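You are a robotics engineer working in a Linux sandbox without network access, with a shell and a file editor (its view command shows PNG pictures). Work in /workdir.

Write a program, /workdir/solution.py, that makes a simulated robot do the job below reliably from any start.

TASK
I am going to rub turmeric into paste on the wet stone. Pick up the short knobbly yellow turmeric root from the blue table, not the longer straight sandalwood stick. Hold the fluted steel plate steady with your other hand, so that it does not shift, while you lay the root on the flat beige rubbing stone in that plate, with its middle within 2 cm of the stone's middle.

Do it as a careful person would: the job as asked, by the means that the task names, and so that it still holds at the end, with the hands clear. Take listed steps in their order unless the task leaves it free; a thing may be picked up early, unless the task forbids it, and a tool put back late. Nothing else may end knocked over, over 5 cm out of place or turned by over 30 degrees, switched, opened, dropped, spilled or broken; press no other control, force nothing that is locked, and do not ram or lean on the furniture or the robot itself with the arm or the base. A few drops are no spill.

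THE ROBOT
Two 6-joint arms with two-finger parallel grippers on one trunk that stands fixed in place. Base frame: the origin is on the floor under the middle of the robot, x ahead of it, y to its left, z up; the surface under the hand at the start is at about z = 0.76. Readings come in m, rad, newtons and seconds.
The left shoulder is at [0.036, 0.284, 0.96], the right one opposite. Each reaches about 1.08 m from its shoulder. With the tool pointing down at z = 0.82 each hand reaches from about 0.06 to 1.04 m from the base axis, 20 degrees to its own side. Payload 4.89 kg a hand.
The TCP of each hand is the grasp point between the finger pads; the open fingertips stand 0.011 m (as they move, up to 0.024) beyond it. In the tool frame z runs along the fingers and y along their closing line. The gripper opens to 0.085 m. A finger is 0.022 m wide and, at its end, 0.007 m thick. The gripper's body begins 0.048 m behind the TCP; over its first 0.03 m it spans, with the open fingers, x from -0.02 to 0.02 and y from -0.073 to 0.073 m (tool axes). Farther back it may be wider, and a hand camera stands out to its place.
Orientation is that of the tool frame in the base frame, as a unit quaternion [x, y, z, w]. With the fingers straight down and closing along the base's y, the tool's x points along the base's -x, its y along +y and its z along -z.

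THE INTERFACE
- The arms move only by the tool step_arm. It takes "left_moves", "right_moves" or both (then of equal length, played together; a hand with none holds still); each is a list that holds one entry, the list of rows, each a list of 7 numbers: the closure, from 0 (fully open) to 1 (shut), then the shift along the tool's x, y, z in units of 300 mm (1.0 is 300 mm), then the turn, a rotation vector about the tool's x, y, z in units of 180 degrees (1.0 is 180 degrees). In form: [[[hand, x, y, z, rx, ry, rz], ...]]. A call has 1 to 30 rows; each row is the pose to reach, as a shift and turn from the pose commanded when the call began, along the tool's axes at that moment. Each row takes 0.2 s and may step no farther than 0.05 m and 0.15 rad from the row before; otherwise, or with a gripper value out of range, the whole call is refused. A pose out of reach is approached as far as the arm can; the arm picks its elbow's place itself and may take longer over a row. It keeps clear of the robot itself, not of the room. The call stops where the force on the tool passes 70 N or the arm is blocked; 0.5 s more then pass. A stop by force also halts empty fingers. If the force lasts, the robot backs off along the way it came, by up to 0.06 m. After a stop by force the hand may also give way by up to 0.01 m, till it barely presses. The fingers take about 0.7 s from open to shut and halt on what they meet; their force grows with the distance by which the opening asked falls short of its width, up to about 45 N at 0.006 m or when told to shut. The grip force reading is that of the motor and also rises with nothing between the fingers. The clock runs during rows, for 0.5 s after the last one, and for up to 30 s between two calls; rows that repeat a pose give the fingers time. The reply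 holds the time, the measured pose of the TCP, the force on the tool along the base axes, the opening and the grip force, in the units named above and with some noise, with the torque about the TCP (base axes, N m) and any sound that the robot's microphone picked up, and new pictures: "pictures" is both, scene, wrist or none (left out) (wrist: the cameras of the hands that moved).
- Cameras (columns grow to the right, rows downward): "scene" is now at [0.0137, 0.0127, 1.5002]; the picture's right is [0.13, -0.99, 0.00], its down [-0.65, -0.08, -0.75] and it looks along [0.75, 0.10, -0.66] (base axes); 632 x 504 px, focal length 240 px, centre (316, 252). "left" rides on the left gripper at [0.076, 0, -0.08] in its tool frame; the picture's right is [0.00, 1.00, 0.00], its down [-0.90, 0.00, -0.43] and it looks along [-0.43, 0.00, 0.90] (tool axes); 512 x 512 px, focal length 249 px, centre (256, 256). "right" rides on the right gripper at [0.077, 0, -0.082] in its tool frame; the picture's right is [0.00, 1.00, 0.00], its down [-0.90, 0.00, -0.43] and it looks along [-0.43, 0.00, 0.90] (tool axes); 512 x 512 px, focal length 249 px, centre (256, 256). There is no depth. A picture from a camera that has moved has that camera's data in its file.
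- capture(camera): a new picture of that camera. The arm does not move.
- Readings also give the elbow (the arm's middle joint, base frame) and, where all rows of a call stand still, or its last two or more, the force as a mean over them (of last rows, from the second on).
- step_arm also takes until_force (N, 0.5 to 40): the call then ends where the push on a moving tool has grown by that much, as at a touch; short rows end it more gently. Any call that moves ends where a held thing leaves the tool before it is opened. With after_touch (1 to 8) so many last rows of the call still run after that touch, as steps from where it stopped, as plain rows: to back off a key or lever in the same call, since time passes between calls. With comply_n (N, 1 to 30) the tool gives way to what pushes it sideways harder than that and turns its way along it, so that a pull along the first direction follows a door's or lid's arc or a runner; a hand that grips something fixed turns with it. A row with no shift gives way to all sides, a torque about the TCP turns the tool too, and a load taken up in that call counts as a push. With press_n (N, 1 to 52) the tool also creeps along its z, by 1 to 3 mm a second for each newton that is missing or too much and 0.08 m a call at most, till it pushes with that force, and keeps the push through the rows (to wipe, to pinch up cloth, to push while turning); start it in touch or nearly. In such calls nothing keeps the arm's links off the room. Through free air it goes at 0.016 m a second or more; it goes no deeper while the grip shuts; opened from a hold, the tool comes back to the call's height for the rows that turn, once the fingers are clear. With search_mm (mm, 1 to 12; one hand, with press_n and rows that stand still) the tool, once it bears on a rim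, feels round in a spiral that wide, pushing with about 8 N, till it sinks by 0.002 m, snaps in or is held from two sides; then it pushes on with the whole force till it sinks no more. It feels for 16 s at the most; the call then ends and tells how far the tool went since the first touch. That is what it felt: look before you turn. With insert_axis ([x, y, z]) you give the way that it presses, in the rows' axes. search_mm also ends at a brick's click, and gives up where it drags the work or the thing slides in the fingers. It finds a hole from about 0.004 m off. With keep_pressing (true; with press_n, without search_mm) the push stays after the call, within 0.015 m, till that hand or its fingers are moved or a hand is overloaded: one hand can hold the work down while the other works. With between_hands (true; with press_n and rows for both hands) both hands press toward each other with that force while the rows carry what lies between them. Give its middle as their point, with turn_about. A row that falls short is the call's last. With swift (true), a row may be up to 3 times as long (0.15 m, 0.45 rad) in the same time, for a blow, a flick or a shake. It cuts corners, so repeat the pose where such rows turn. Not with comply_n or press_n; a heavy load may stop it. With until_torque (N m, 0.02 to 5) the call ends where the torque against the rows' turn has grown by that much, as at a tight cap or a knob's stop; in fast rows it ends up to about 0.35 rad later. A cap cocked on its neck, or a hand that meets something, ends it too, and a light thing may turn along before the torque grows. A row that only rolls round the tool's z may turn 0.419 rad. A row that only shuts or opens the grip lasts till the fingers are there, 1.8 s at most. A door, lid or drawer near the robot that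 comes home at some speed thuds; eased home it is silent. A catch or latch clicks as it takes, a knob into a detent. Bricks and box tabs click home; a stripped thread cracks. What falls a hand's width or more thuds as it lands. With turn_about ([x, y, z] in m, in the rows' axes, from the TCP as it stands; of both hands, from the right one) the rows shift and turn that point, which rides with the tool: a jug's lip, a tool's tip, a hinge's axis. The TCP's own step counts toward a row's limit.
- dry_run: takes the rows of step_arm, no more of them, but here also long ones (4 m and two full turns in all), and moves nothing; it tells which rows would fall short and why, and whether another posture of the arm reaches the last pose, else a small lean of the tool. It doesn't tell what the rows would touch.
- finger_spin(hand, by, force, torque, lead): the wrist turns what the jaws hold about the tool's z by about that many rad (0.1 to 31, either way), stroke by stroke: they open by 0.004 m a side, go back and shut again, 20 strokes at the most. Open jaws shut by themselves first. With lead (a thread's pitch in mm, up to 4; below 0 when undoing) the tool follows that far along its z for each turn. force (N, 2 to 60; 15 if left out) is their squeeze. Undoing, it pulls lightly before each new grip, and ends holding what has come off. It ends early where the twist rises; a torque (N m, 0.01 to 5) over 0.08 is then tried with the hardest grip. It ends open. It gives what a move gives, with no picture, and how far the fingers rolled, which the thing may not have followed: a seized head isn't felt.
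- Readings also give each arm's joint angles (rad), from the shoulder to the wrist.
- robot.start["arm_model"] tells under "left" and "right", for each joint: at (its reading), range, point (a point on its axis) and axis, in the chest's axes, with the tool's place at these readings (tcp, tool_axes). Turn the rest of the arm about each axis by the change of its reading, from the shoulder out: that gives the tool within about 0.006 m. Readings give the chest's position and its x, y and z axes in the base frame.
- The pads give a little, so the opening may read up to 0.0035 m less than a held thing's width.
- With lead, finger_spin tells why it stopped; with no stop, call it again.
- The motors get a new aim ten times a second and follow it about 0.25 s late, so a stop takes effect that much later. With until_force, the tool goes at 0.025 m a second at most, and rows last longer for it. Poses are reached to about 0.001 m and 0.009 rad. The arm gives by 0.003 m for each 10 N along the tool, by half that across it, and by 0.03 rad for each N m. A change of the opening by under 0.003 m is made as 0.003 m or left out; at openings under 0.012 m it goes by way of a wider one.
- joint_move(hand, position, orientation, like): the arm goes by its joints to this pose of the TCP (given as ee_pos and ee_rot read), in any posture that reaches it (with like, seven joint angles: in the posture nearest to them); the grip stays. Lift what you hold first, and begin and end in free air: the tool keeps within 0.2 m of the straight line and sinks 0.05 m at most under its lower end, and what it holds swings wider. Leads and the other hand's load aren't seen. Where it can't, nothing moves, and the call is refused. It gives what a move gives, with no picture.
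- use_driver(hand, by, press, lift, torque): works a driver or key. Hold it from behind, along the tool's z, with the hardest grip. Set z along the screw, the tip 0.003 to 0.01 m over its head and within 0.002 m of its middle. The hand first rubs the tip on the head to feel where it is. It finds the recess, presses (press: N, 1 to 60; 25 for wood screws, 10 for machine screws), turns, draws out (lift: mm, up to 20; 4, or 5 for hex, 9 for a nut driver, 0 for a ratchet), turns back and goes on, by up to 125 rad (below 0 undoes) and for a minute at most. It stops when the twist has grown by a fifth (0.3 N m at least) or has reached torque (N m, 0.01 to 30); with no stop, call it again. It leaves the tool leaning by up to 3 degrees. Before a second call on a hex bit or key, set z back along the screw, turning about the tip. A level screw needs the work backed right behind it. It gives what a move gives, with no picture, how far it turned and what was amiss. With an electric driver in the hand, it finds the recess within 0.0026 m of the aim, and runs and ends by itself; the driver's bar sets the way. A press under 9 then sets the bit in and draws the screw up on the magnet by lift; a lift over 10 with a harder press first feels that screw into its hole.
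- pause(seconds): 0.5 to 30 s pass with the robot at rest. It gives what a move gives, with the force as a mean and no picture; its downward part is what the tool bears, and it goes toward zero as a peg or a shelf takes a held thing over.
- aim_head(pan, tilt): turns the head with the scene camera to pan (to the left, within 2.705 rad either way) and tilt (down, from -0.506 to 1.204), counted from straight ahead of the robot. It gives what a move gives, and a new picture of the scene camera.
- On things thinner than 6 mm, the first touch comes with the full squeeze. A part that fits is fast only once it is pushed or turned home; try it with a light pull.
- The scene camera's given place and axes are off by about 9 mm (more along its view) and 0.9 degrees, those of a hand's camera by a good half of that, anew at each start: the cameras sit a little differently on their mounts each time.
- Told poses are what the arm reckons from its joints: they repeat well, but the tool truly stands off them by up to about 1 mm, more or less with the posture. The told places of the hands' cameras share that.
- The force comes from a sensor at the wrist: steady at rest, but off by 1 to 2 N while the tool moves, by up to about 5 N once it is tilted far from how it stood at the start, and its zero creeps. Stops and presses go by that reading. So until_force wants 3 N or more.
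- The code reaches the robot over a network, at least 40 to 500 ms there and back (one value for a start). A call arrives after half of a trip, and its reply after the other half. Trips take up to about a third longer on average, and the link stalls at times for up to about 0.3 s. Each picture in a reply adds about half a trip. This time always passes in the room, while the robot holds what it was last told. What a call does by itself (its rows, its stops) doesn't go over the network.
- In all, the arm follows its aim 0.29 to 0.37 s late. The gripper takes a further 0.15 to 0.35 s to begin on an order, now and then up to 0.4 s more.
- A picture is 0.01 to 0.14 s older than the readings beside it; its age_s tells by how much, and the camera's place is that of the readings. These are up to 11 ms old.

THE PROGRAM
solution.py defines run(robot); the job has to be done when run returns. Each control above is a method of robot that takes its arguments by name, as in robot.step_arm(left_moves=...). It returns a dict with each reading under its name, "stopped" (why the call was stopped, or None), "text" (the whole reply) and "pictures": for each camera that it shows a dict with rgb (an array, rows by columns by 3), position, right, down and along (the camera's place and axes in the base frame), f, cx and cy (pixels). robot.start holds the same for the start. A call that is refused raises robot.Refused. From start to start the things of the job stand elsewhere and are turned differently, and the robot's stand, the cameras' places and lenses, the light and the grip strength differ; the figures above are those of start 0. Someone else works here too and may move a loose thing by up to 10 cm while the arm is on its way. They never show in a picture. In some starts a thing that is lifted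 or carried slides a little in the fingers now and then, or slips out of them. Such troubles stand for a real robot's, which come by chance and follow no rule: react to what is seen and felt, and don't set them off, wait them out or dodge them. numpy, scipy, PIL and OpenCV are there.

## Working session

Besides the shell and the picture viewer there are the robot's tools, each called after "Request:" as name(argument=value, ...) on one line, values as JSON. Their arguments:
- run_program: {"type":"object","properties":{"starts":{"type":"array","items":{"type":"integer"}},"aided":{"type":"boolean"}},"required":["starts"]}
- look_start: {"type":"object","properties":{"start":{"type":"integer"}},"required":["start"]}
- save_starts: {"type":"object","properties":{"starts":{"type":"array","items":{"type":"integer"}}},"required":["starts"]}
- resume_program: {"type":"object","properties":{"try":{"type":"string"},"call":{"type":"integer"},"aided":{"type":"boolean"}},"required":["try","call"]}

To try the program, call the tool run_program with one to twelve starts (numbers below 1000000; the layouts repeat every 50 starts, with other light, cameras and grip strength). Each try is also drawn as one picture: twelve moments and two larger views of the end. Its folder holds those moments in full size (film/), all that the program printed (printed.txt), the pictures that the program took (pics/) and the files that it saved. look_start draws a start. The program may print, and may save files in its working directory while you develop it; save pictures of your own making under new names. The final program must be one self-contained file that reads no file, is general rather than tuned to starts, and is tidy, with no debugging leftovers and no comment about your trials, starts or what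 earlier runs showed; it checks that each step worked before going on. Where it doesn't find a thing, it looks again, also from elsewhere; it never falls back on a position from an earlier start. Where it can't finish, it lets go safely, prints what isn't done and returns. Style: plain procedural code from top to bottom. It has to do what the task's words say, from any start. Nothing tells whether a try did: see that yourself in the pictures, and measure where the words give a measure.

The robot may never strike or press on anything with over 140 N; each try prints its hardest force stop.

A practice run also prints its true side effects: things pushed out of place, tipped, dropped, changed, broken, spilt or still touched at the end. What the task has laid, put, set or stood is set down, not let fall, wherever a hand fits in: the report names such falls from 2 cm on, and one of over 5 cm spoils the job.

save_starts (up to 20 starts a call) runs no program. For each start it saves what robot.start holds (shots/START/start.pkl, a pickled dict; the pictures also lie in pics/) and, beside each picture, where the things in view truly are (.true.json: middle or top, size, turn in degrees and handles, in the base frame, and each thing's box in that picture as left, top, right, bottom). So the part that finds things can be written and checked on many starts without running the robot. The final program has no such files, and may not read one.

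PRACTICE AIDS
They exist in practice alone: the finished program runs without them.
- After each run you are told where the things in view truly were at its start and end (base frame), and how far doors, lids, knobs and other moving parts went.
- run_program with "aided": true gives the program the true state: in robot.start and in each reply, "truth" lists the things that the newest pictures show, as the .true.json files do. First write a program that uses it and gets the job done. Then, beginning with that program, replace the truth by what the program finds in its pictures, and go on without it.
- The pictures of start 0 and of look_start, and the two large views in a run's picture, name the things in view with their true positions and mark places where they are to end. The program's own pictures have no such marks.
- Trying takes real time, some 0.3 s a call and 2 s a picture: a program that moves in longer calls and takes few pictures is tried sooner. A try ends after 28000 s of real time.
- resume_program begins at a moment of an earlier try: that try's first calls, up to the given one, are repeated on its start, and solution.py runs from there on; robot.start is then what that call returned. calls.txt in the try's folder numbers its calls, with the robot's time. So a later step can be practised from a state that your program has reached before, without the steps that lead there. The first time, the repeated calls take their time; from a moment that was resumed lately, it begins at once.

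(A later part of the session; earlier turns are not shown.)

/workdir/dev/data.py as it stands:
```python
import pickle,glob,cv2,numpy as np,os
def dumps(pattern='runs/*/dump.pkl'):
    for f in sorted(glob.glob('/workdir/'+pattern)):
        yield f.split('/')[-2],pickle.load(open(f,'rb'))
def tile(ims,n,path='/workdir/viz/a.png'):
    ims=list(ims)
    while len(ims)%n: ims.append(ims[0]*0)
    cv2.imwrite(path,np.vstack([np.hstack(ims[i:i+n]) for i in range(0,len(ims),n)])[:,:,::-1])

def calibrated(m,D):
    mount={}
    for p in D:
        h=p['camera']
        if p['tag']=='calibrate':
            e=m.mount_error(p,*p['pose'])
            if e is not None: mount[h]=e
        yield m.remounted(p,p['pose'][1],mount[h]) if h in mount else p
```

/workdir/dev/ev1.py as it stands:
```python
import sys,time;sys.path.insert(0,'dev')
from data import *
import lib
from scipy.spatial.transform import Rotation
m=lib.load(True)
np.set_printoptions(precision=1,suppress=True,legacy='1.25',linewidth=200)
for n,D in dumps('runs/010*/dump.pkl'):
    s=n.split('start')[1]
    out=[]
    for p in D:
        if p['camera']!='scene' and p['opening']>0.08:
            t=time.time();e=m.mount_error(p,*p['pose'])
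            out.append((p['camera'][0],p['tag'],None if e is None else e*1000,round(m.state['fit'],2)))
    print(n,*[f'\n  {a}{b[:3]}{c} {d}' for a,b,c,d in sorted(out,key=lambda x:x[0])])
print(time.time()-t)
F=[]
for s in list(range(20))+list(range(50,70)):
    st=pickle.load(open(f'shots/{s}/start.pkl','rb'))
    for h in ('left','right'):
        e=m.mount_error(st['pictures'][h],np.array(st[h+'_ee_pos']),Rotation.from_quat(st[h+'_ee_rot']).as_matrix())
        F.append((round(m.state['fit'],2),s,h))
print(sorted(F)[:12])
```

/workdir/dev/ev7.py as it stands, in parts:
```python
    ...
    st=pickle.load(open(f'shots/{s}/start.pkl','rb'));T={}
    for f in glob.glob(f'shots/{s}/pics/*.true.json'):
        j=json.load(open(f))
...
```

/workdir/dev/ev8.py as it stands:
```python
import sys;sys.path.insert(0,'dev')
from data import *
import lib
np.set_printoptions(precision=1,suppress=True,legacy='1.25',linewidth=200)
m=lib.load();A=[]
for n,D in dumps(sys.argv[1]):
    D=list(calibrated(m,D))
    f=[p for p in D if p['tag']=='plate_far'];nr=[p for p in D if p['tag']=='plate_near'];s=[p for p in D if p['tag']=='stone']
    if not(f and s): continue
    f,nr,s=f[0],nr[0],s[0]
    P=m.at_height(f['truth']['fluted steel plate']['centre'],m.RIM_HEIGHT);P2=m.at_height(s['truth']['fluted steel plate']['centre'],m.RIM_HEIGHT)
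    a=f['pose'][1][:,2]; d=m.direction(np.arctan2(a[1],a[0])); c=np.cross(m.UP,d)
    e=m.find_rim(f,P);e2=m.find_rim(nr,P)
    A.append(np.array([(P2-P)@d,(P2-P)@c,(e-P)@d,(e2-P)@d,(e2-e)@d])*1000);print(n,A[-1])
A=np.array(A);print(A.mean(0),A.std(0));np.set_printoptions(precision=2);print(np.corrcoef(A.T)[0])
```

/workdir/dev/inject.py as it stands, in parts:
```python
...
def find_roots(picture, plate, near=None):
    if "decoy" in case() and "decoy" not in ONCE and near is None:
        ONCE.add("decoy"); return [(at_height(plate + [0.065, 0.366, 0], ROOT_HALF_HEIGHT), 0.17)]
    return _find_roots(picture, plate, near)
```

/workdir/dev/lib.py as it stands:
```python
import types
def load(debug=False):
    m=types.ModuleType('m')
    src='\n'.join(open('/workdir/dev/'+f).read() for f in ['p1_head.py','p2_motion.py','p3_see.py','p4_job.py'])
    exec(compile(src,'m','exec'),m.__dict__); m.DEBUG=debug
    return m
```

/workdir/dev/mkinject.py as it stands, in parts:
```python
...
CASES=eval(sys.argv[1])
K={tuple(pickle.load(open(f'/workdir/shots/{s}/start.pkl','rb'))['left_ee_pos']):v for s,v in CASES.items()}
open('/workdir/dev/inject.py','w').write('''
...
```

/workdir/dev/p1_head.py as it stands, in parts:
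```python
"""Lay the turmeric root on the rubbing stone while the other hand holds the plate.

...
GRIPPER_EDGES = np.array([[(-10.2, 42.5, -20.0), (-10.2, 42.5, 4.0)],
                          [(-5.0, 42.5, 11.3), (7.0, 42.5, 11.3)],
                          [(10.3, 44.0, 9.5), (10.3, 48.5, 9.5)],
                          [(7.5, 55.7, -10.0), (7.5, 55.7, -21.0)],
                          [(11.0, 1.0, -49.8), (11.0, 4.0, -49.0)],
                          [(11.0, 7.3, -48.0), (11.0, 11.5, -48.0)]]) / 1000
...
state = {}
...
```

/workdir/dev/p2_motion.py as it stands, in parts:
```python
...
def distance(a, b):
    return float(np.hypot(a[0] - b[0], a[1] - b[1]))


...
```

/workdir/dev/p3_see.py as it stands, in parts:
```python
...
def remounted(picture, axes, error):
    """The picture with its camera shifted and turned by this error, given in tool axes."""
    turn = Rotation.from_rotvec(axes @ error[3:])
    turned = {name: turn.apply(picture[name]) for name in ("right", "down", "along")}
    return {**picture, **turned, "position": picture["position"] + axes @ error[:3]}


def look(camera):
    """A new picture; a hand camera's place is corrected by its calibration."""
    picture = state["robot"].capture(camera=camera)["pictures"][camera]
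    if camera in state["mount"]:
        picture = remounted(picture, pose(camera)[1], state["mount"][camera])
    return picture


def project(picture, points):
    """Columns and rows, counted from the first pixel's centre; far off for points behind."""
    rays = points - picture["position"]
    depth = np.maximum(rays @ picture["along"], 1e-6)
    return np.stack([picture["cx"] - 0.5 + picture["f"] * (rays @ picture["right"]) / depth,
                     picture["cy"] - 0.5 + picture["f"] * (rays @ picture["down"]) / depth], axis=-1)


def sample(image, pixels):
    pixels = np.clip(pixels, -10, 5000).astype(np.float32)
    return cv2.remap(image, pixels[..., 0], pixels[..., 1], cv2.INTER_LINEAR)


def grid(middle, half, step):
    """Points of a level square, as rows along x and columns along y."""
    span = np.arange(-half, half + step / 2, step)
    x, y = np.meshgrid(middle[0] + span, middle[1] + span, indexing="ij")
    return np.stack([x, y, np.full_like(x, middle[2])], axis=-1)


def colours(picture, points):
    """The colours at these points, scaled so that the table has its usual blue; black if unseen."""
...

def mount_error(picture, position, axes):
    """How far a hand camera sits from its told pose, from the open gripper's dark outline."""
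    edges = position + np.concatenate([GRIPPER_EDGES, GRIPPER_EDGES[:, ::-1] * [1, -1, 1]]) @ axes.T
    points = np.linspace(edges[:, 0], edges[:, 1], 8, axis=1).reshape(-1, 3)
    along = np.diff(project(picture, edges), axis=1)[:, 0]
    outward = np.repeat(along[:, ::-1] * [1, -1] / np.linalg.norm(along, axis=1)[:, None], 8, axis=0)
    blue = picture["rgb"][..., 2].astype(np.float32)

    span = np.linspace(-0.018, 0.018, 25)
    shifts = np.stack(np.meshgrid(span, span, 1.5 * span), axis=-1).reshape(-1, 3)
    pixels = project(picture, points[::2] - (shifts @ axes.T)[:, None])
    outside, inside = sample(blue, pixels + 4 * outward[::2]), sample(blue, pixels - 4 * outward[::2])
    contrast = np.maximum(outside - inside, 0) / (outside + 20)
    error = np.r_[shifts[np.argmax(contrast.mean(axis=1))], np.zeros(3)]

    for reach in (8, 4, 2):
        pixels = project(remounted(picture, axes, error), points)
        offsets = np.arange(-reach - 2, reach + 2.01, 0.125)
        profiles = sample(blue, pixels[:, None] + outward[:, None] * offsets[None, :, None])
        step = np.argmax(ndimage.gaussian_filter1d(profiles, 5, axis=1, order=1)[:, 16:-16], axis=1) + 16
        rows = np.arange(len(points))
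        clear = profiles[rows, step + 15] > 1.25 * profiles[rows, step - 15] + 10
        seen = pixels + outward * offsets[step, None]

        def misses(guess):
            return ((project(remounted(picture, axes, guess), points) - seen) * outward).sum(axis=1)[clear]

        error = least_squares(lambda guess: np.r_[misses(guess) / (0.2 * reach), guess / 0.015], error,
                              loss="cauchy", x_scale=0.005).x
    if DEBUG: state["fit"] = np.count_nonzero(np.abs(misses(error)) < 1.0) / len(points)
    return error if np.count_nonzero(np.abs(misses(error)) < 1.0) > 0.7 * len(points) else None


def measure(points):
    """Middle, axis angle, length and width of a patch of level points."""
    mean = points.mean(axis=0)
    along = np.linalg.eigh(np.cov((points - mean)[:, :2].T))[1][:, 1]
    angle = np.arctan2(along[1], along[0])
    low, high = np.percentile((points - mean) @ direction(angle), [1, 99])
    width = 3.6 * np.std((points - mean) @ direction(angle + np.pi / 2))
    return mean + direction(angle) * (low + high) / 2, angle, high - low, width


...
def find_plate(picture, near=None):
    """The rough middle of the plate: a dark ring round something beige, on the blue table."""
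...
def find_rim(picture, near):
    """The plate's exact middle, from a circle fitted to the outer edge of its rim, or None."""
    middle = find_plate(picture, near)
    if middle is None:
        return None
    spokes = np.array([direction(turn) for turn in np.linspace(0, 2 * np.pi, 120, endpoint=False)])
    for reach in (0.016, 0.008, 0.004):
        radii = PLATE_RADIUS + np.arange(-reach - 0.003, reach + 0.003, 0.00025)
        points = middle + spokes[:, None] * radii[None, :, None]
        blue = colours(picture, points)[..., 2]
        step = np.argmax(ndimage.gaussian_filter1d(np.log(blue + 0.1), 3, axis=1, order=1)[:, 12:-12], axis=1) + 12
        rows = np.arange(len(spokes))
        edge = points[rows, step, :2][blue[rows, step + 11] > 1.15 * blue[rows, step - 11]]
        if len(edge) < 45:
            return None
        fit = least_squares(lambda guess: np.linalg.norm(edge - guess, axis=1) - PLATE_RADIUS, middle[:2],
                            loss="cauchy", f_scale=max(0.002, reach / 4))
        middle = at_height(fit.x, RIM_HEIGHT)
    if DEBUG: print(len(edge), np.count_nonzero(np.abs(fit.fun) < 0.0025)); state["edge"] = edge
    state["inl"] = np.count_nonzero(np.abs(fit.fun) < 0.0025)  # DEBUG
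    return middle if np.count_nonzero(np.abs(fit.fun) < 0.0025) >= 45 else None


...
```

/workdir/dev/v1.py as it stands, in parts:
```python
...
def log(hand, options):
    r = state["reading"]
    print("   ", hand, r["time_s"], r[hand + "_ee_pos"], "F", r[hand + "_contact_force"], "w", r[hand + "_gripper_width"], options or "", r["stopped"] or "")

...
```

```bash
cd /workdir; for s in 1 2 3 6 7 9; do echo "== $s"; grep -E "look|->|stopped" runs/014_start$s/log.txt | grep -vE "calib|mount|feel_down|survey ->|plate_near|find_rim" | sed -E "s/\('turmer', //; s/\('fluted.*//" | cut -c1-150 | awk '/look/{printf "\n%s",$0;next}{gsub(/  +/," ");printf " |%s",$0}' | cut -c1-260; echo; done
```

```text
== 1

7   look scene survey [0.806, 0.112, 0.767], -90.0, 0)  | find_roots -> [(([0.8043, 0.1176, 0.7665]), 1.4994617011542009)]
10   look left root0.09 [0.806, 0.112, 0.767], -90.0, 0)  | find_roots -> [(([0.8062, 0.1131, 0.7665]), 1.5741534556831411)]
12   look left root0.03 [0.806, 0.112, 0.767], -90.0, 0)  | find_roots -> [(([0.8058, 0.1131, 0.7665]), 1.5780761276273365)] | pick_up -> (-3.141592653589793, 0.4363323129985824, -3.141592653589793)
21   look left held [0.719, 0.38, 0.806], -180.0, 0)  | find_held_root -> [0.7186 0.3813 0.8054]
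29   look scene survey [0.719, 0.379, 0.767], -180.0, 0)  | find_roots -> [(([0.7247, 0.3884, 0.7665]), -3.1171857022392473)]
30   look scene bring_nearer [0.719, 0.379, 0.767], -180.0, 0)  | find_free_spot -> [0.74 0. 0.7665]
33   look left root0.09 [0.719, 0.379, 0.767], -180.0, 0)  | find_roots -> [(([0.7197, 0.3791, 0.7665]), -3.1387012068390545)]
35   look left root0.03 [0.719, 0.379, 0.767], -180.0, 0)  | find_roots -> [(([0.7197, 0.3791, 0.7665]), -3.1388495962425114)] | pick_up -> (-1.5707963267948966, 0.4363323129985824, -3.141592653589793)
44   look left held [0.738, 0.0, 0.804], -90.0, 0)  | find_held_root -> [0.7367 0.0007 0.803 ] | bring_nearer -> True
52   look scene survey [0.741, -0.001, 0.767], -90.0, 0)  | find_roots -> [(([0.7366, 0.0052, 0.7665]), 1.5220274732338446)]
55   look right root0.09 [0.741, -0.001, 0.767], -90.0, 0)  | find_roots -> [(([ 0.7414, -0.0013, 0.7665]), 1.577967105691389)]
57   look right root0.03 [0.741, -0.001, 0.767], -90.0, 0)  | find_roots -> [(([ 0.7412, -0.0013, 0.7665]), 1.5789124045739222)] | pick_up -> (0.49500108343416055, 0.4363323129985824, 3.141592653589793)
68   look left plate_far [0.781, -0.244, 0.804], -151.0, 0)  | hold_plate -> [ 0.9728 -0.151 0.781 ]
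75   look right stone [0.872, -0.205, 0.805], -152.0, 0)  | find_stone -> [ 0.9717 -0.1576 0.775 ]
77   look right held [0.972, -0.157, 0.806], -152.0, 1)  | find_held_root -> [ 0.9718 -0.1585 0.8045]
83   look right laid [0.972, -0.157, 0.782], -151.0, 0)  | find_roots -> [(([ 0.9715, -0.1582, 0.7815]), -2.6545450120211616)] | find_stone -> [ 0.9721 -0.1569 0.775 ] | lay_on_stone -> True
89   look scene survey [0.972, -0.157, 0.782], -151.0, 0)  | find_roots -> [(([ 0.9654, -0.1536, 0.7815]), -2.864236733799851)]

== 2

7   look scene survey [0.678, 0.022, 0.767], -90.0, 0)  | find_roots -> [(([0.6465, 0.0336, 0.7665]), 1.5413709007724974)]
10   look left root0.09 [0.678, 0.022, 0.767], -90.0, 0)  | find_roots -> [(([0.6775, 0.0216, 0.7665]), 1.5631109214417864)]
12   look left root0.03 [0.678, 0.022, 0.767], -90.0, 0)  | find_roots -> [(([0.6778, 0.0211, 0.7665]), 1.5644274118649169)] | pick_up -> (2.356194490192345, 0.4363323129985824, 3.141592653589793)
22   look left held [0.699, 0.301, 0.804], -45.0, 8)  | find_held_root -> [0.6988 0.3 0.8044]
30   look scene survey [0.7, 0.301, 0.767], -45.0, 0)  | find_roots -> [(([0.669 , 0.302 , 0.7665]), 2.372055437044523)]
33   look right root0.09 [0.7, 0.301, 0.767], -45.0, 0)  | find_roots -> [(([0.6984, 0.3012, 0.7665]), 2.354367117561789)] | pick_up -> None
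36   look scene survey [0.7, 0.301, 0.767], -45.0, 0)  | find_roots -> [(([0.6694, 0.3017, 0.7665]), 2.382675344340366)]
37   look scene survey [0.7, 0.301, 0.767], -45.0, 0)  | find_roots -> [(([0.6561, 0.2961, 0.7665]), 2.3434763608391336)]
38   look scene survey [0.7, 0.301, 0.767], -45.0, 0)  | find_roots -> [(([0.6752, 0.3026, 0.7665]), 2.341671501509295)]
40   look left survey [0.7, 0.301, 0.767], -45.0, 0)  | find_roots -> [(([0.6998, 0.3004, 0.7665]), 2.336824060597507)]
42   look scene bring_nearer [0.7, 0.301, 0.767], -45.0, 0)  | find_free_spot -> [0.72 0.02 0.7665]
45   look left root0.09 [0.7, 0.301, 0.767], -45.0, 0)  | find_roots -> [(([0.7 , 0.3001, 0.7665]), 2.356107149692983)]
47   look left root0.03 [0.7, 0.301, 0.767], -45.0, 0)  | find_roots -> [(([0.7001, 0.3002, 0.7665]), 2.3537524038268036)] | pick_up -> (1.5707963267948966, 0.4363323129985824, 3.141592653589793)
57   look left held [0.72, 0.021, 0.805], -90.0, 6)  | find_held_root -> [0.7202 0.0201 0.8047] | bring_nearer -> True
65   look scene survey [0.719, 0.022, 0.767], -90.0, 0)  | find_roots -> [(([0.6849, 0.033 , 0.7665]), 1.5544472822631037)]
68   look right root0.09 [0.719, 0.022, 0.767], -90.0, 0)  | find_roots -> [(([0.717 , 0.023 , 0.7665]), 1.5634926960505515)]
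70   look right root0.03 [0.719, 0.022, 0.767], -90.0, 0)  | find_roots -> [(([0.7172, 0.023 , 0.7665]), 1.5648116559340115)] | pick_up -> (0.5878437716396672, 0.4363323129985824, 3.141592653589793)
81   look left plate_far [0.704, -0.201, 0.803], -144.0, 14)  | hold_plate -> [ 0.9239 -0.102 0.781 ]
88   look right stone [0.828, -0.167, 0.805], -144.0, 15)  | find_stone -> [ 0.922 -0.1041 0.775 ]
90   look right held [0.921, -0.105, 0.804], -144.0, 15)  | find_held_root -> [ 0.9201 -0.1027 0.8043]
96   look right laid [0.924, -0.108, 0.782], -144.0, 0)  | find_roots -> [(([ 0.9229, -0.1055, 0.7815]), -2.5177361387601507)] | find_stone -> [ 0.9224 -0.104 0.775 ] | lay_on_stone -> True
102   look scene survey [0.924, -0.108, 0.782], -144.0, 0)  | find_roots -> [(([ 0.8759, -0.0888, 0.7815]), -2.613537108108744)]

== 3

7   look scene survey [0.735, -0.06, 0.767], -90.0, 0)  | find_roots -> [(([ 0.7139, -0.047 , 0.7665]), 1.581383599853883)]
10   look right root0.09 [0.735, -0.06, 0.767], -90.0, 0)  | find_roots -> [(([ 0.7333, -0.059 , 0.7665]), 1.5705528186878324)]
12   look right root0.03 [0.735, -0.06, 0.767], -90.0, 0)  | find_roots -> [(([ 0.7333, -0.059 , 0.7665]), 1.565852744788277)] | pick_up -> (0.5600014388798888, 0.4363323129985824, 3.141592653589793)
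22   look left plate_far [0.772, -0.197, 0.805], -146.0, 0)  | hold_plate -> [ 0.9742 -0.1038 0.781 ]
29   look right stone [0.876, -0.166, 0.804], -147.0, 0)  | find_stone -> [ 0.9713 -0.1049 0.775 ] | lay_on_stone -> False
43   look scene survey [0.915, -0.145, 0.786], -146.0, 11)  | find_roots -> [(([ 0.8964, -0.1291, 0.7815]), -2.5183333614159746)]
45   look right root0.09 [0.915, -0.145, 0.786], -146.0, 11)  | find_roots -> [(([ 0.9129, -0.1438, 0.7815]), -2.5400638288612947)]
47   look right root0.03 [0.915, -0.145, 0.786], -146.0, 11)  | find_roots -> [(([ 0.9122, -0.1437, 0.7815]), -2.5561096344685645)] | pick_up -> (0.561862806364871, 0.4363323129985824, 3.141592653589793)
57   look left plate_far [0.768, -0.197, 0.806], -147.0, 10)  | hold_plate -> [ 0.9735 -0.1054 0.781 ]
64   look right stone [0.877, -0.167, 0.807], -148.0, 10)  | find_stone -> [ 0.971 -0.1059 0.775 ]
66   look right held [0.973, -0.106, 0.807], -148.0, 11)  | find_held_root -> [ 0.9705 -0.1041 0.8046]
72   look right laid [0.973, -0.107, 0.782], -148.0, 0)  | find_roots -> [(([ 0.9722, -0.1053, 0.7815]), -2.584340254877163)] | find_stone -> [ 0.9713 -0.1059 0.775 ] | lay_on_stone -> True
78   look scene survey [0.973, -0.107, 0.782], -148.0, 0)  | find_roots -> [(([ 0.9488, -0.0913, 0.7815]), -2.715907660378996)]

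== 6

7   look scene survey [0.789, 0.268, 0.767], -90.0, 0)  | find_roots -> [(([0.7695, 0.2463, 0.7665]), 1.4983251565303217)]
10   look left root0.09 [0.789, 0.268, 0.767], -90.0, 0)  | find_roots -> [(([0.7878, 0.2678, 0.7665]), 1.5676688940152506)]
12   look left root0.03 [0.789, 0.268, 0.767], -90.0, 0)  | find_roots -> [(([0.7879, 0.2678, 0.7665]), 1.5650503435276244)] | pick_up -> (-0.7749994352956835, 0.7853981633974483, -3.141592653589793)
22   look right plate_far [0.805, -0.013, 0.804], -44.0, 0)  | hold_plate -> [ 0.977 -0.1492 0.781 ]
29   look left stone [0.894, -0.068, 0.804], -44.0, 0)  | find_stone -> [ 0.9731 -0.1542 0.775 ]
31   look left held [0.972, -0.153, 0.804], -44.0, 0)  | find_held_root -> [ 0.9716 -0.1536 0.8042]
38   look left laid [0.971, -0.152, 0.782], -44.0, 0)  | find_roots -> [(([ 0.9708, -0.1528, 0.7815]), 2.3628748193538383)] | find_stone -> [ 0.9741 -0.1545 0.775 ] | lay_on_stone -> True
44   look scene survey [0.971, -0.152, 0.782], -44.0, 0)  | find_roots -> [(([ 0.9537, -0.1641, 0.7815]), 2.4400926018258184)]

== 7

7   look scene survey [0.728, -0.025, 0.767], -90.0, 0) 
8   look scene survey [0.728, -0.025, 0.767], -90.0, 0) 
9   look scene survey [0.728, -0.025, 0.767], -90.0, 0) 
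11   look left survey [0.728, -0.025, 0.767], -90.0, 0)  | find_roots -> [(([ 0.728 , -0.025 , 0.7665]), 1.5745793233913745)]
15   look right root0.09 [0.728, -0.025, 0.767], -90.0, 0)  | find_roots -> [(([ 0.7267, -0.0242, 0.7665]), 1.568951279727558)]
17   look right root0.03 [0.728, -0.025, 0.767], -90.0, 0)  | find_roots -> [(([ 0.7266, -0.0242, 0.7665]), 1.5678743637731107)] | pick_up -> (0.561606737539166, 0.6108652381980153, 3.141592653589793)
28   look left plate_far [0.847, -0.167, 0.804], -147.0, 0)  | hold_plate -> [ 1.026 -0.0539 0.781 ]
35   look right stone [0.928, -0.116, 0.804], -147.0, 5)  | find_stone -> [ 1.0231 -0.0548 0.775 ]
37   look right held [1.022, -0.055, 0.804], -147.0, 5)  | find_held_root -> [ 1.0219 -0.0529 0.8048]
43   look right laid [1.024, -0.058, 0.782], -147.0, 0)  | find_roots -> [(([ 1.0239, -0.0555, 0.7815]), -2.562131411892655)] | find_stone -> [ 1.0233 -0.0547 0.775 ] | lay_on_stone -> True
49   look scene survey [1.024, -0.058, 0.782], -147.0, 0) 
50   look scene survey [1.024, -0.058, 0.782], -147.0, 0) 
51   look scene survey [1.024, -0.058, 0.782], -147.0, 0) 
53   look left survey [1.024, -0.058, 0.782], -147.0, 0)  | find_roots -> []
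56   look right survey [1.024, -0.058, 0.782], -147.0, 0)  | find_roots -> [(([ 1.0226, -0.0584, 0.7815]), -2.555803033117505)]

== 9

7   look scene survey [0.745, -0.006, 0.767], -90.0, 0)  | find_roots -> [(([1.04 , 0.271 , 0.7665]), 0.17)]
8   look scene bring_nearer [0.745, -0.006, 0.767], -90.0, 0)  | find_free_spot -> [0.675 0.065 0.7665]
11   look left root0.09 [0.745, -0.006, 0.767], -90.0, 0)  | find_roots -> [] | pick_up -> None | bring_nearer -> False
13   look scene survey [0.745, -0.006, 0.767], -90.0, 0)  | find_roots -> [(([ 0.7489, -0.0001, 0.7665]), 1.5537466982661654)]
16   look right root0.09 [0.745, -0.006, 0.767], -90.0, 0)  | find_roots -> [(([ 0.7429, -0.0051, 0.7665]), 1.567365950890208)]
18   look right root0.03 [0.745, -0.006, 0.767], -90.0, 0)  | find_roots -> [(([ 0.7429, -0.0056, 0.7665]), 1.5653425386286646)] | pick_up -> (0.5412920405243165, 0.4363323129985824, 3.141592653589793)
29   look left plate_far [0.794, -0.204, 0.804], -149.0, 2)  | hold_plate -> [ 0.9752 -0.1015 0.781 ]
36   look right stone [0.876, -0.161, 0.805], -148.0, 2)  | find_stone -> [ 0.9714 -0.1049 0.775 ]
38   look right held [0.971, -0.106, 0.805], -148.0, 2)  | find_held_root -> [ 0.9691 -0.1043 0.8038]
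44   look right laid [0.973, -0.107, 0.782], -148.0, 0)  | find_roots -> [(([ 0.972 , -0.1053, 0.7815]), -2.60112054374659)] | find_stone -> [ 0.9721 -0.1046 0.775 ] | lay_on_stone -> True
50   look scene survey [0.973, -0.107, 0.782], -148.0, 0)  | find_roots -> [(([ 0.9782, -0.1024, 0.7815]), -2.707366165708608)]
```

Request:
save_starts(starts=[200,201,202,203,204,205,206,207,208,209,210,211,212,213,214,215,216,217,218,219])

```text
shots/200: start.pkl, pics/000_scene.true.json, pics/000_right.true.json, pics/000_left.true.json
shots/201: start.pkl, pics/000_scene.true.json, pics/000_right.true.json, pics/000_left.true.json
shots/202: start.pkl, pics/000_scene.true.json, pics/000_right.true.json, pics/000_left.true.json
shots/203: start.pkl, pics/000_scene.true.json, pics/000_right.true.json, pics/000_left.true.json
shots/204: start.pkl, pics/000_scene.true.json, pics/000_right.true.json, pics/000_left.true.json
shots/205: start.pkl, pics/000_scene.true.json, pics/000_right.true.json, pics/000_left.true.json
shots/206: start.pkl, pics/000_scene.true.json, pics/000_right.true.json, pics/000_left.true.json
shots/207: start.pkl, pics/000_scene.true.json, pics/000_right.true.json, pics/000_left.true.json
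shots/208: start.pkl, pics/000_scene.true.json, pics/000_right.true.json, pics/000_left.true.json
shots/209: start.pkl, pics/000_scene.true.json, pics/000_right.true.json, pics/000_left.true.json
shots/210: start.pkl, pics/000_scene.true.json, pics/000_right.true.json, pics/000_left.true.json
shots/211: start.pkl, pics/000_scene.true.json, pics/000_right.true.json, pics/000_left.true.json
shots/212: start.pkl, pics/000_scene.true.json, pics/000_right.true.json, pics/000_left.true.json
shots/213: start.pkl, pics/000_scene.true.json, pics/000_right.true.json, pics/000_left.true.json
shots/214: start.pkl, pics/000_scene.true.json, pics/000_right.true.json, pics/000_left.true.json
shots/215: start.pkl, pics/000_scene.true.json, pics/000_right.true.json, pics/000_left.true.json
shots/216: start.pkl, pics/000_scene.true.json, pics/000_right.true.json, pics/000_left.true.json
shots/217: start.pkl, pics/000_scene.true.json, pics/000_right.true.json, pics/000_left.true.json
shots/218: start.pkl, pics/000_scene.true.json, pics/000_right.true.json, pics/000_left.true.json
shots/219: start.pkl, pics/000_scene.true.json, pics/000_right.true.json, pics/000_left.true.json
```

Request:
save_starts(starts=[250,251,252,253,254,255,256,257,258,259,260,261,262,263,264,265,266,267,268,269])

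```text
shots/250: start.pkl, pics/000_scene.true.json, pics/000_right.true.json, pics/000_left.true.json
shots/251: start.pkl, pics/000_scene.true.json, pics/000_right.true.json, pics/000_left.true.json
shots/252: start.pkl, pics/000_scene.true.json, pics/000_right.true.json, pics/000_left.true.json
shots/253: start.pkl, pics/000_scene.true.json, pics/000_right.true.json, pics/000_left.true.json
shots/254: start.pkl, pics/000_scene.true.json, pics/000_right.true.json, pics/000_left.true.json
shots/255: start.pkl, pics/000_scene.true.json, pics/000_right.true.json, pics/000_left.true.json
shots/256: start.pkl, pics/000_scene.true.json, pics/000_right.true.json, pics/000_left.true.json
shots/257: start.pkl, pics/000_scene.true.json, pics/000_right.true.json, pics/000_left.true.json
shots/258: start.pkl, pics/000_scene.true.json, pics/000_right.true.json, pics/000_left.true.json
shots/259: start.pkl, pics/000_scene.true.json, pics/000_right.true.json, pics/000_left.true.json
shots/260: start.pkl, pics/000_scene.true.json, pics/000_right.true.json, pics/000_left.true.json
shots/261: start.pkl, pics/000_scene.true.json, pics/000_right.true.json, pics/000_left.true.json
shots/262: start.pkl, pics/000_scene.true.json, pics/000_right.true.json, pics/000_left.true.json
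shots/263: start.pkl, pics/000_scene.true.json, pics/000_right.true.json, pics/000_left.true.json
shots/264: start.pkl, pics/000_scene.true.json, pics/000_right.true.json, pics/000_left.true.json
shots/265: start.pkl, pics/000_scene.true.json, pics/000_right.true.json, pics/000_left.true.json
shots/266: start.pkl, pics/000_scene.true.json, pics/000_right.true.json, pics/000_left.true.json
shots/267: start.pkl, pics/000_scene.true.json, pics/000_right.true.json, pics/000_left.true.json
shots/268: start.pkl, pics/000_scene.true.json, pics/000_right.true.json, pics/000_left.true.json
shots/269: start.pkl, pics/000_scene.true.json, pics/000_right.true.json, pics/000_left.true.json
```

```bash
cd /workdir; cat > dev/ev6.py <<'E'
import sys,json,time;sys.path.insert(0,'dev')
from data import *
import lib
from scipy.spatial.transform import Rotation
np.set_printoptions(precision=0,suppress=True,legacy='1.25',linewidth=200)
m=lib.load(); ims=[]; n=0; fits=[]
for s in sorted(int(x) for x in os.listdir('shots')):
    st=pickle.load(open(f'shots/{s}/start.pkl','rb'))
    T={}
    for f in glob.glob(f'shots/{s}/pics/*.true.json'):
        j=json.load(open(f))
        for t in (j if isinstance(j,list) else j['things']): T[t['name']]=t
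    R=np.array(T['turmeric root']['centre']); P=np.array(T['fluted steel plate']['centre'])
    for c in('scene','left','right'):
        p=st['pictures'][c]
        if c!='scene':
            pose=np.array(st[c+'_ee_pos']),Rotation.from_quat(st[c+'_ee_rot']).as_matrix()
            e=m.mount_error(p,*pose)
            if e is None: print(s,c,'NO CALIB')
            else: p=m.remounted(p,pose[1],e); fits.append(e)
        pl=m.find_plate(p); r=m.find_roots(p,P if pl is None else pl)
        if pl is not None and m.distance(pl,P)>.06: print(s,c,'FALSE PLATE',(pl-P)*1000)
        if pl is None and c=='scene': print(s,'no plate')
        for i,x in enumerate(r):
            if m.distance(x[0],R)>.05: print(s,c,'false root',i,(x[0]-P)*1000)
        bad=[]
        if c=='scene' and not any(m.distance(x[0],R)<.05 for x in r): print(s,'no root'); bad.append(R)
        if c=='scene' and pl is None: bad.append(P)
        bad+=[x[0] for x in r if m.distance(x[0],R)>.05]
        for b in bad:
            im=np.clip(m.colours(p,m.grid(b,.12,.001))*170,0,255).astype(np.uint8)[::-1,::-1].copy(); cv2.putText(im,f'{s}{c[0]}',(5,20),0,.6,(255,255,0),2); ims.append(im)
print(np.abs(np.array(fits)).max(0)*1000)
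tile(ims,6)
E
python dev/ev6.py
```

```text
14 no root
56 no root
211 right NO CALIB
212 right NO CALIB
214 left NO CALIB
262 scene FALSE PLATE [-65.  -9.  10.]
[13. 10. 20. 17. 18. 18.]
```

View /workdir/viz/a.png

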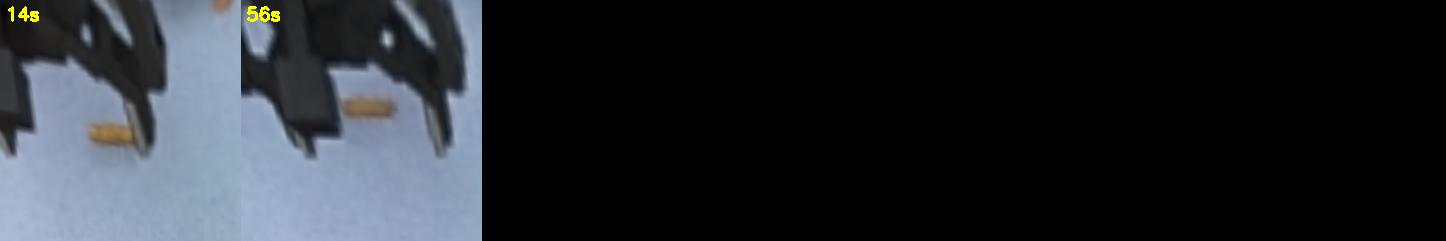

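```bash
cd /workdir; sed -i 's/    if DEBUG: state\["fit"\] = np.count_nonzero(np.abs(misses(error)) < 1.0) \/ len(points)/    if DEBUG: state["fit"] = np.count_nonzero(np.abs(misses(error)) < 1.0) \/ len(points); state["px"] = project(remounted(picture, axes, error), points), clear, error/' dev/p3_see.py; cat > dev/g5.py <<'E'
import sys;sys.path.insert(0,'dev')
from data import *
import lib
from scipy.spatial.transform import Rotation
np.set_printoptions(precision=1,suppress=True,legacy='1.25',linewidth=200)
m=lib.load(True);ims=[]
for s,c in[(211,'right'),(212,'right'),(214,'left')]:
    st=pickle.load(open(f'shots/{s}/start.pkl','rb'));p=st['pictures'][c]
    m.mount_error(p,np.array(st[c+'_ee_pos']),Rotation.from_quat(st[c+'_ee_rot']).as_matrix())
    px,cl,e=m.state['px'];print(s,m.state['fit'],e*1000)
    im=cv2.resize(p['rgb'][270:,:],None,fx=2,fy=2,interpolation=cv2.INTER_CUBIC)
    for (u,v),k in zip(px,cl): cv2.circle(im,(int((u+.5)*2),int((v-270+.5)*2)),1,(0,255,0) if k else (255,0,0),-1)
    ims.append(im)
tile(ims,1)
E
python dev/g5.py
```

```text
211 0.6354166666666666 [-12.9  -2.8  11.8  -1.7  50.4  -6.9]
212 0.6458333333333334 [-3.  -3.3 15.7 -2.3 -1.2 -2.2]
214 0.6354166666666666 [-1.4  1.   5.5  6.1 67.4 15.4]
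```

View /workdir/viz/a.png

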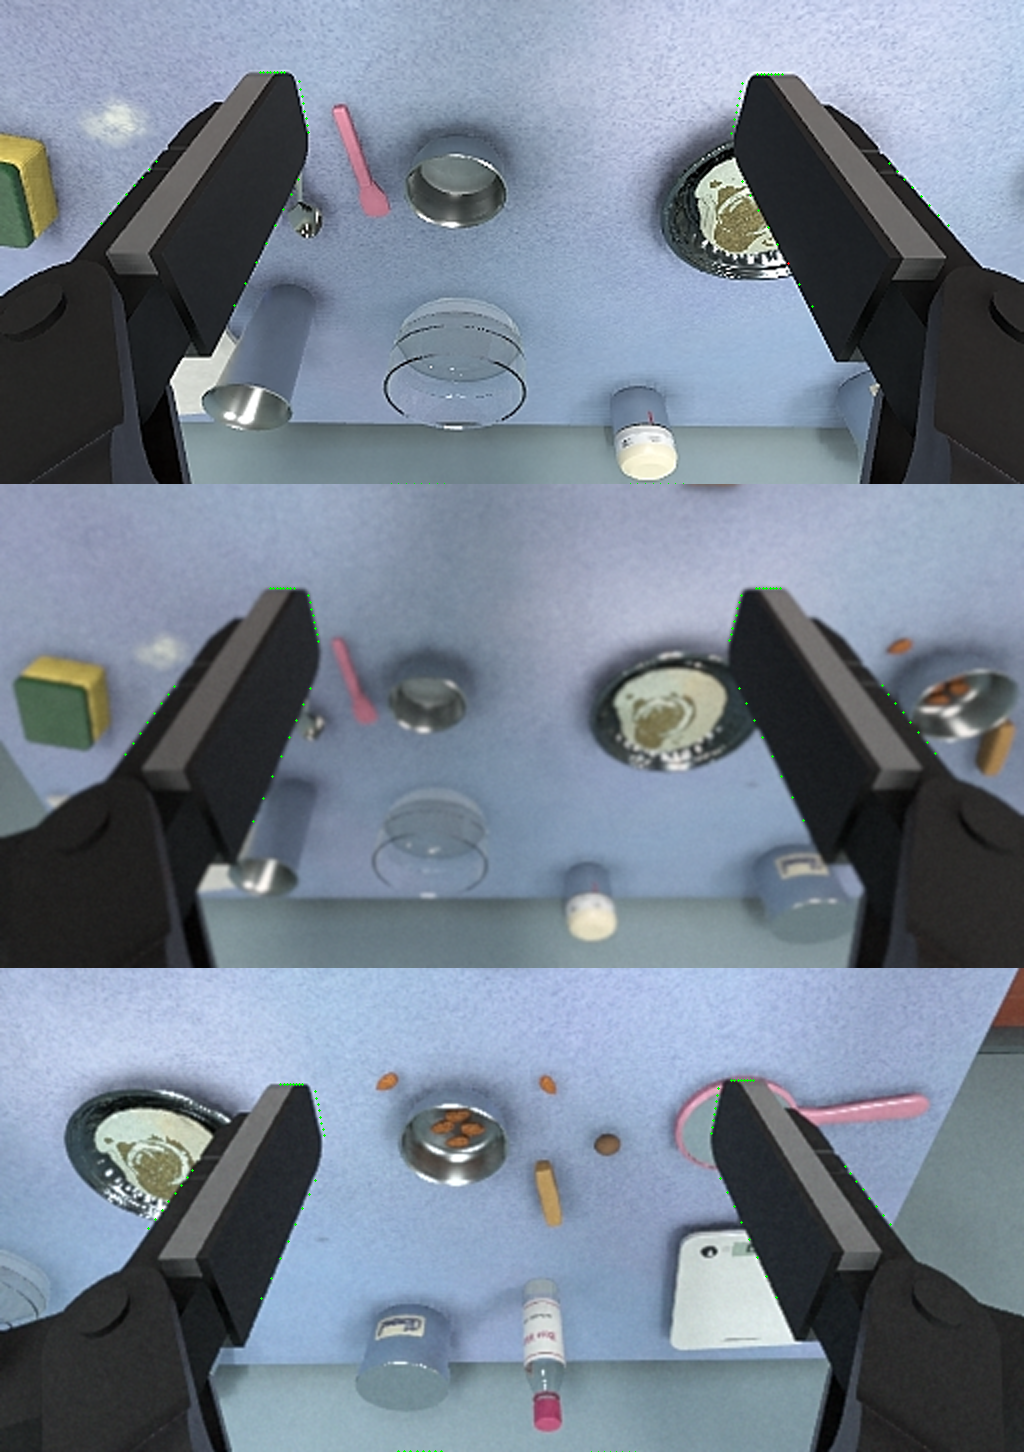

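```bash
cd /workdir; python - <<'E'
s=open('dev/p3_see.py').read()
a=s.index('def mount_error(');b=s.index('def measure(')
s=s[:a]+'''def mount_error(picture, position, axes):
    """How far a hand camera sits from its told pose, from the open gripper's dark outline, or None."""
    edges = position + np.concatenate([GRIPPER_EDGES, GRIPPER_EDGES[:, ::-1] * [1, -1, 1]]) @ axes.T
    points = np.linspace(edges[:, 0], edges[:, 1], 8, axis=1).reshape(-1, 3)
    along = np.diff(project(picture, edges), axis=1)[:, 0]
    outward = np.repeat(along[:, ::-1] * [1, -1] / np.linalg.norm(along, axis=1)[:, None], 8, axis=0)
    # The palm may lie below the picture, whose border must not pass for an edge.
    blue = np.pad(picture["rgb"][..., 2].astype(np.float32), ((0, 300), (0, 0)), mode="edge")

    span = np.linspace(-0.021, 0.021, 29)
    shifts = np.stack(np.meshgrid(span, span, 1.3 * span), axis=-1).reshape(-1, 3)
    pixels = project(picture, points[::2] - (shifts @ axes.T)[:, None])
    outside, inside = sample(blue, pixels + 4 * outward[::2]), sample(blue, pixels - 4 * outward[::2])
    contrast = np.maximum(outside - inside, 0) / (outside + 20)
    error = np.r_[shifts[np.argmax(contrast.mean(axis=1))], np.zeros(3)]

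    for reach in (8, 4, 2):
        pixels = project(remounted(picture, axes, error), points)
        offsets = np.arange(-reach - 2, reach + 2.01, 0.125)
        profiles = sample(blue, pixels[:, None] + outward[:, None] * offsets[None, :, None])
        step, darker, lighter = steepest_rise(profiles, 16)
        in_view = pixels[:, 1] < len(picture["rgb"]) - 3
        clear = in_view & (lighter > 1.25 * darker + 10)
        seen = pixels + outward * offsets[step, None]

        def misses(guess):
            return ((project(remounted(picture, axes, guess), points) - seen) * outward).sum(axis=1)[clear]

        error = least_squares(lambda guess: np.r_[np.arctan(misses(guess) / (0.4 * reach)), guess / 0.007],
                              error, x_scale=0.005).x
    if DEBUG: state["fit"] = np.count_nonzero(np.abs(misses(error)) < 1.0) / in_view.sum(); state["px"] = project(remounted(picture, axes, error), points), clear, error
    return error if np.count_nonzero(np.abs(misses(error)) < 1.0) > 0.75 * np.count_nonzero(in_view) else None


'''+s[b:]
s=s.replace('''def mount_error(''','''def steepest_rise(profiles, margin):
    """For each row: where it brightens most steeply, and its values a margin before and after."""
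    slopes = ndimage.gaussian_filter1d(profiles, margin / 3.5, axis=1, order=1)
    step = margin + np.argmax(slopes[:, margin:-margin], axis=1)
    rows = np.arange(len(profiles))
    return step, profiles[rows, step - margin], profiles[rows, step + margin]


def mount_error(''')
a=s.index('        blue = colours(picture, points)[..., 2]\n        step');b=s.index('        if len(edge) < 45')
s=s[:a]+'''        step, darker, lighter = steepest_rise(np.log(colours(picture, points)[..., 2] + 0.1), 12)
        edge = (middle + spokes * radii[step, None])[lighter > darker + 0.12, :2]
'''+s[b:]
open('dev/p3_see.py','w').write(s)
E
python dev/g5.py; python dev/ev1.py | tail -32; python dev/ev6.py; python dev/ev2.py 'runs/01*/dump.pkl'; python dev/ev8.py 'runs/01[23]*/dump.pkl' | tail -2
```

```text
211 0.984375 [-10.1  -1.9  16.2   4.9  -0.6  -2.1]
212 0.96875 [-3.1 -3.1 15.5 -1.1  0.6 -0.8]
214 0.890625 [ 2.3 -0.8 11.7 -6.6  2.3  5.9]
010_start16 
  lcal[ 4.1  1.  -1.   3.8  6.   2.2] 1.0 
  rcal[ 4.   2.3  0.3 -0.4  0.2 -5.8] 1.0 
  rroo[ 3.6  2.4 -0.   1.4 -0.7 -5.1] 1.0 
  rlai[ 3.   3.6 -0.2 -0.2  5.3 -4.1] 1.0
010_start2 
  lcal[-7.1  3.4  9.   0.5 -5.8 -2.9] 0.99 
  rcal[ 2.7  0.  -0.5 -3.3  5.4  3.4] 1.0 
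  rroo[ 2.6  0.6 -1.  -2.8  2.5  2.9] 1.0 
  rlai[ 3.2  1.5 -1.  -3.4 -1.8  4.3] 1.0
010_start3 
  lcal[ 8.3  0.3 -7.6  2.9  2.6 -9.5] 1.0 
  rcal[  0.9  -2.3 -10.    1.5  -4.1  -4.9] 1.0 
  rroo[  0.2  -1.4 -10.6   1.8  -4.5  -5.1] 1.0 
  rlai[  0.7  -0.7 -10.2   1.5  -2.9  -3.9] 1.0
010_start4 
  lcal[-3.5 -0.4  2.1  4.7 -6.8 -6.8] 1.0 
  rcal[  7.1   0.8 -19.8  16.3   2.9  -6.7] 1.0 
  rrooNone 0.73 
  rlai[  6.8  -0.5 -19.7  15.9   2.4  -5.5] 1.0
010_start6 
  lcal[-1.3  7.2  7.   0.3 -2.9  1. ] 1.0 
  rcal[ 3.7  3.  -6.  -5.1 -5.9 -2.4] 1.0 
  rroo[ 3.7  2.3 -6.7 -7.7 -5.8 -1.8] 1.0 
  rlai[ 2.3  3.3 -6.7 -7.4 -0.8 -1.4] 0.89
010_start7 
  lcal[ 0.4 -2.7 -3.3  4.  -4.8 -1.9] 1.0 
  rcal[ 0.8  0.9 -5.  -5.1  6.2 -6.9] 1.0 
  rroo[ 0.6  1.6 -5.9 -6.2  6.6 -7. ] 0.89 
  rlai[-0.1  2.2 -5.  -8.1  7.6 -5.4] 0.94
0.08170652389526367
[(0.77, 66, 'right'), (0.86, 65, 'right'), (0.9, 67, 'right'), (0.92, 52, 'right'), (0.93, 7, 'left'), (0.93, 11, 'left'), (0.93, 14, 'right'), (0.93, 69, 'left'), (0.94, 54, 'right'), (0.95, 55, 'left'), (0.95, 61, 'right'), (0.96, 1, 'right')]
9 left false root 1 [ 17. 249.  -5.]
14 no root
56 no root
262 scene FALSE PLATE [-65.  -9.  10.]
[13. 10. 20. 16. 14. 16.]
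survey plate 66 / 66 mean [-13.1   2.9] sd [24.1 11.3] max [60. 26.] 014_start2 MISS []
survey root 66 / 66 mean [-7.9  2. ] sd [21.2 10.4] max [48.1 25. ] 014_start2 MISS []
root0.09 root 37 / 38 mean [-0.6 -0. ] sd [1.  0.7] max [2.1 1.3] 014_start9 MISS ['014_start9']
root0.09 angle 37 / 37 mean [-0.1] sd [0.2] max [0.8] 013_start117 MISS []
root0.03 root 36 / 36 mean [-0.6  0.1] sd [1.  0.7] max [2.7 1.4] 014_start3 MISS []
root0.03 angle 36 / 36 mean [-0.1] sd [0.2] max [0.7] 013_start117 MISS []
plate_far 32 / 32 mean [-0.6 -1.3] sd [1.5 1.6] max [3.2 4.7] 012_start105 MISS []
plate_near 32 / 32 mean [-1.7  0.9] sd [2.3 2.3] max [5.3 5.4] 010_start11 MISS []
stone stone 32 / 32 mean [5.1 2.8] sd [1.  1.3] max [7.4 4.8] 013_start117 MISS []
held 35 / 35 mean [-0.2  0.6] sd [0.9 1.2] max [2.5 2.5] 014_start3 MISS []
laid root 30 / 30 mean [-0.   0.5] sd [0.8 1.3] max [1.5 2.6] 014_start7 MISS []
laid angle 30 / 30 mean [-0.5] sd [0.4] max [1.1] 012_start108 MISS []
laid stone 30 / 30 mean [5.4 3.2] sd [0.9 1.5] max [7.1 5.3] 012_start112 MISS []
end plate 8 / 8 mean [-17.    1.8] sd [21.5 10.1] max [51. 17.] 010_start2 MISS []
end root 8 / 8 mean [-12.1   2. ] sd [22.3 10.8] max [46.8 19.1] 010_start2 MISS []
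bring_nearer plate 3 / 3 mean [-18.3   9.3] sd [19.3  4.7] max [45. 16.] 014_start2 MISS []
bring_nearer root 3 / 3 mean [-5.1  5.7] sd [14.1  3.2] max [25.   9.4] 014_start2 MISS []
[ 0.9 -0.3  0.2 -1.5 -1.7] [1.  0.4 1.9 3.1 1.5]
[ 1.   -0.23  0.69  0.67  0.53]
```

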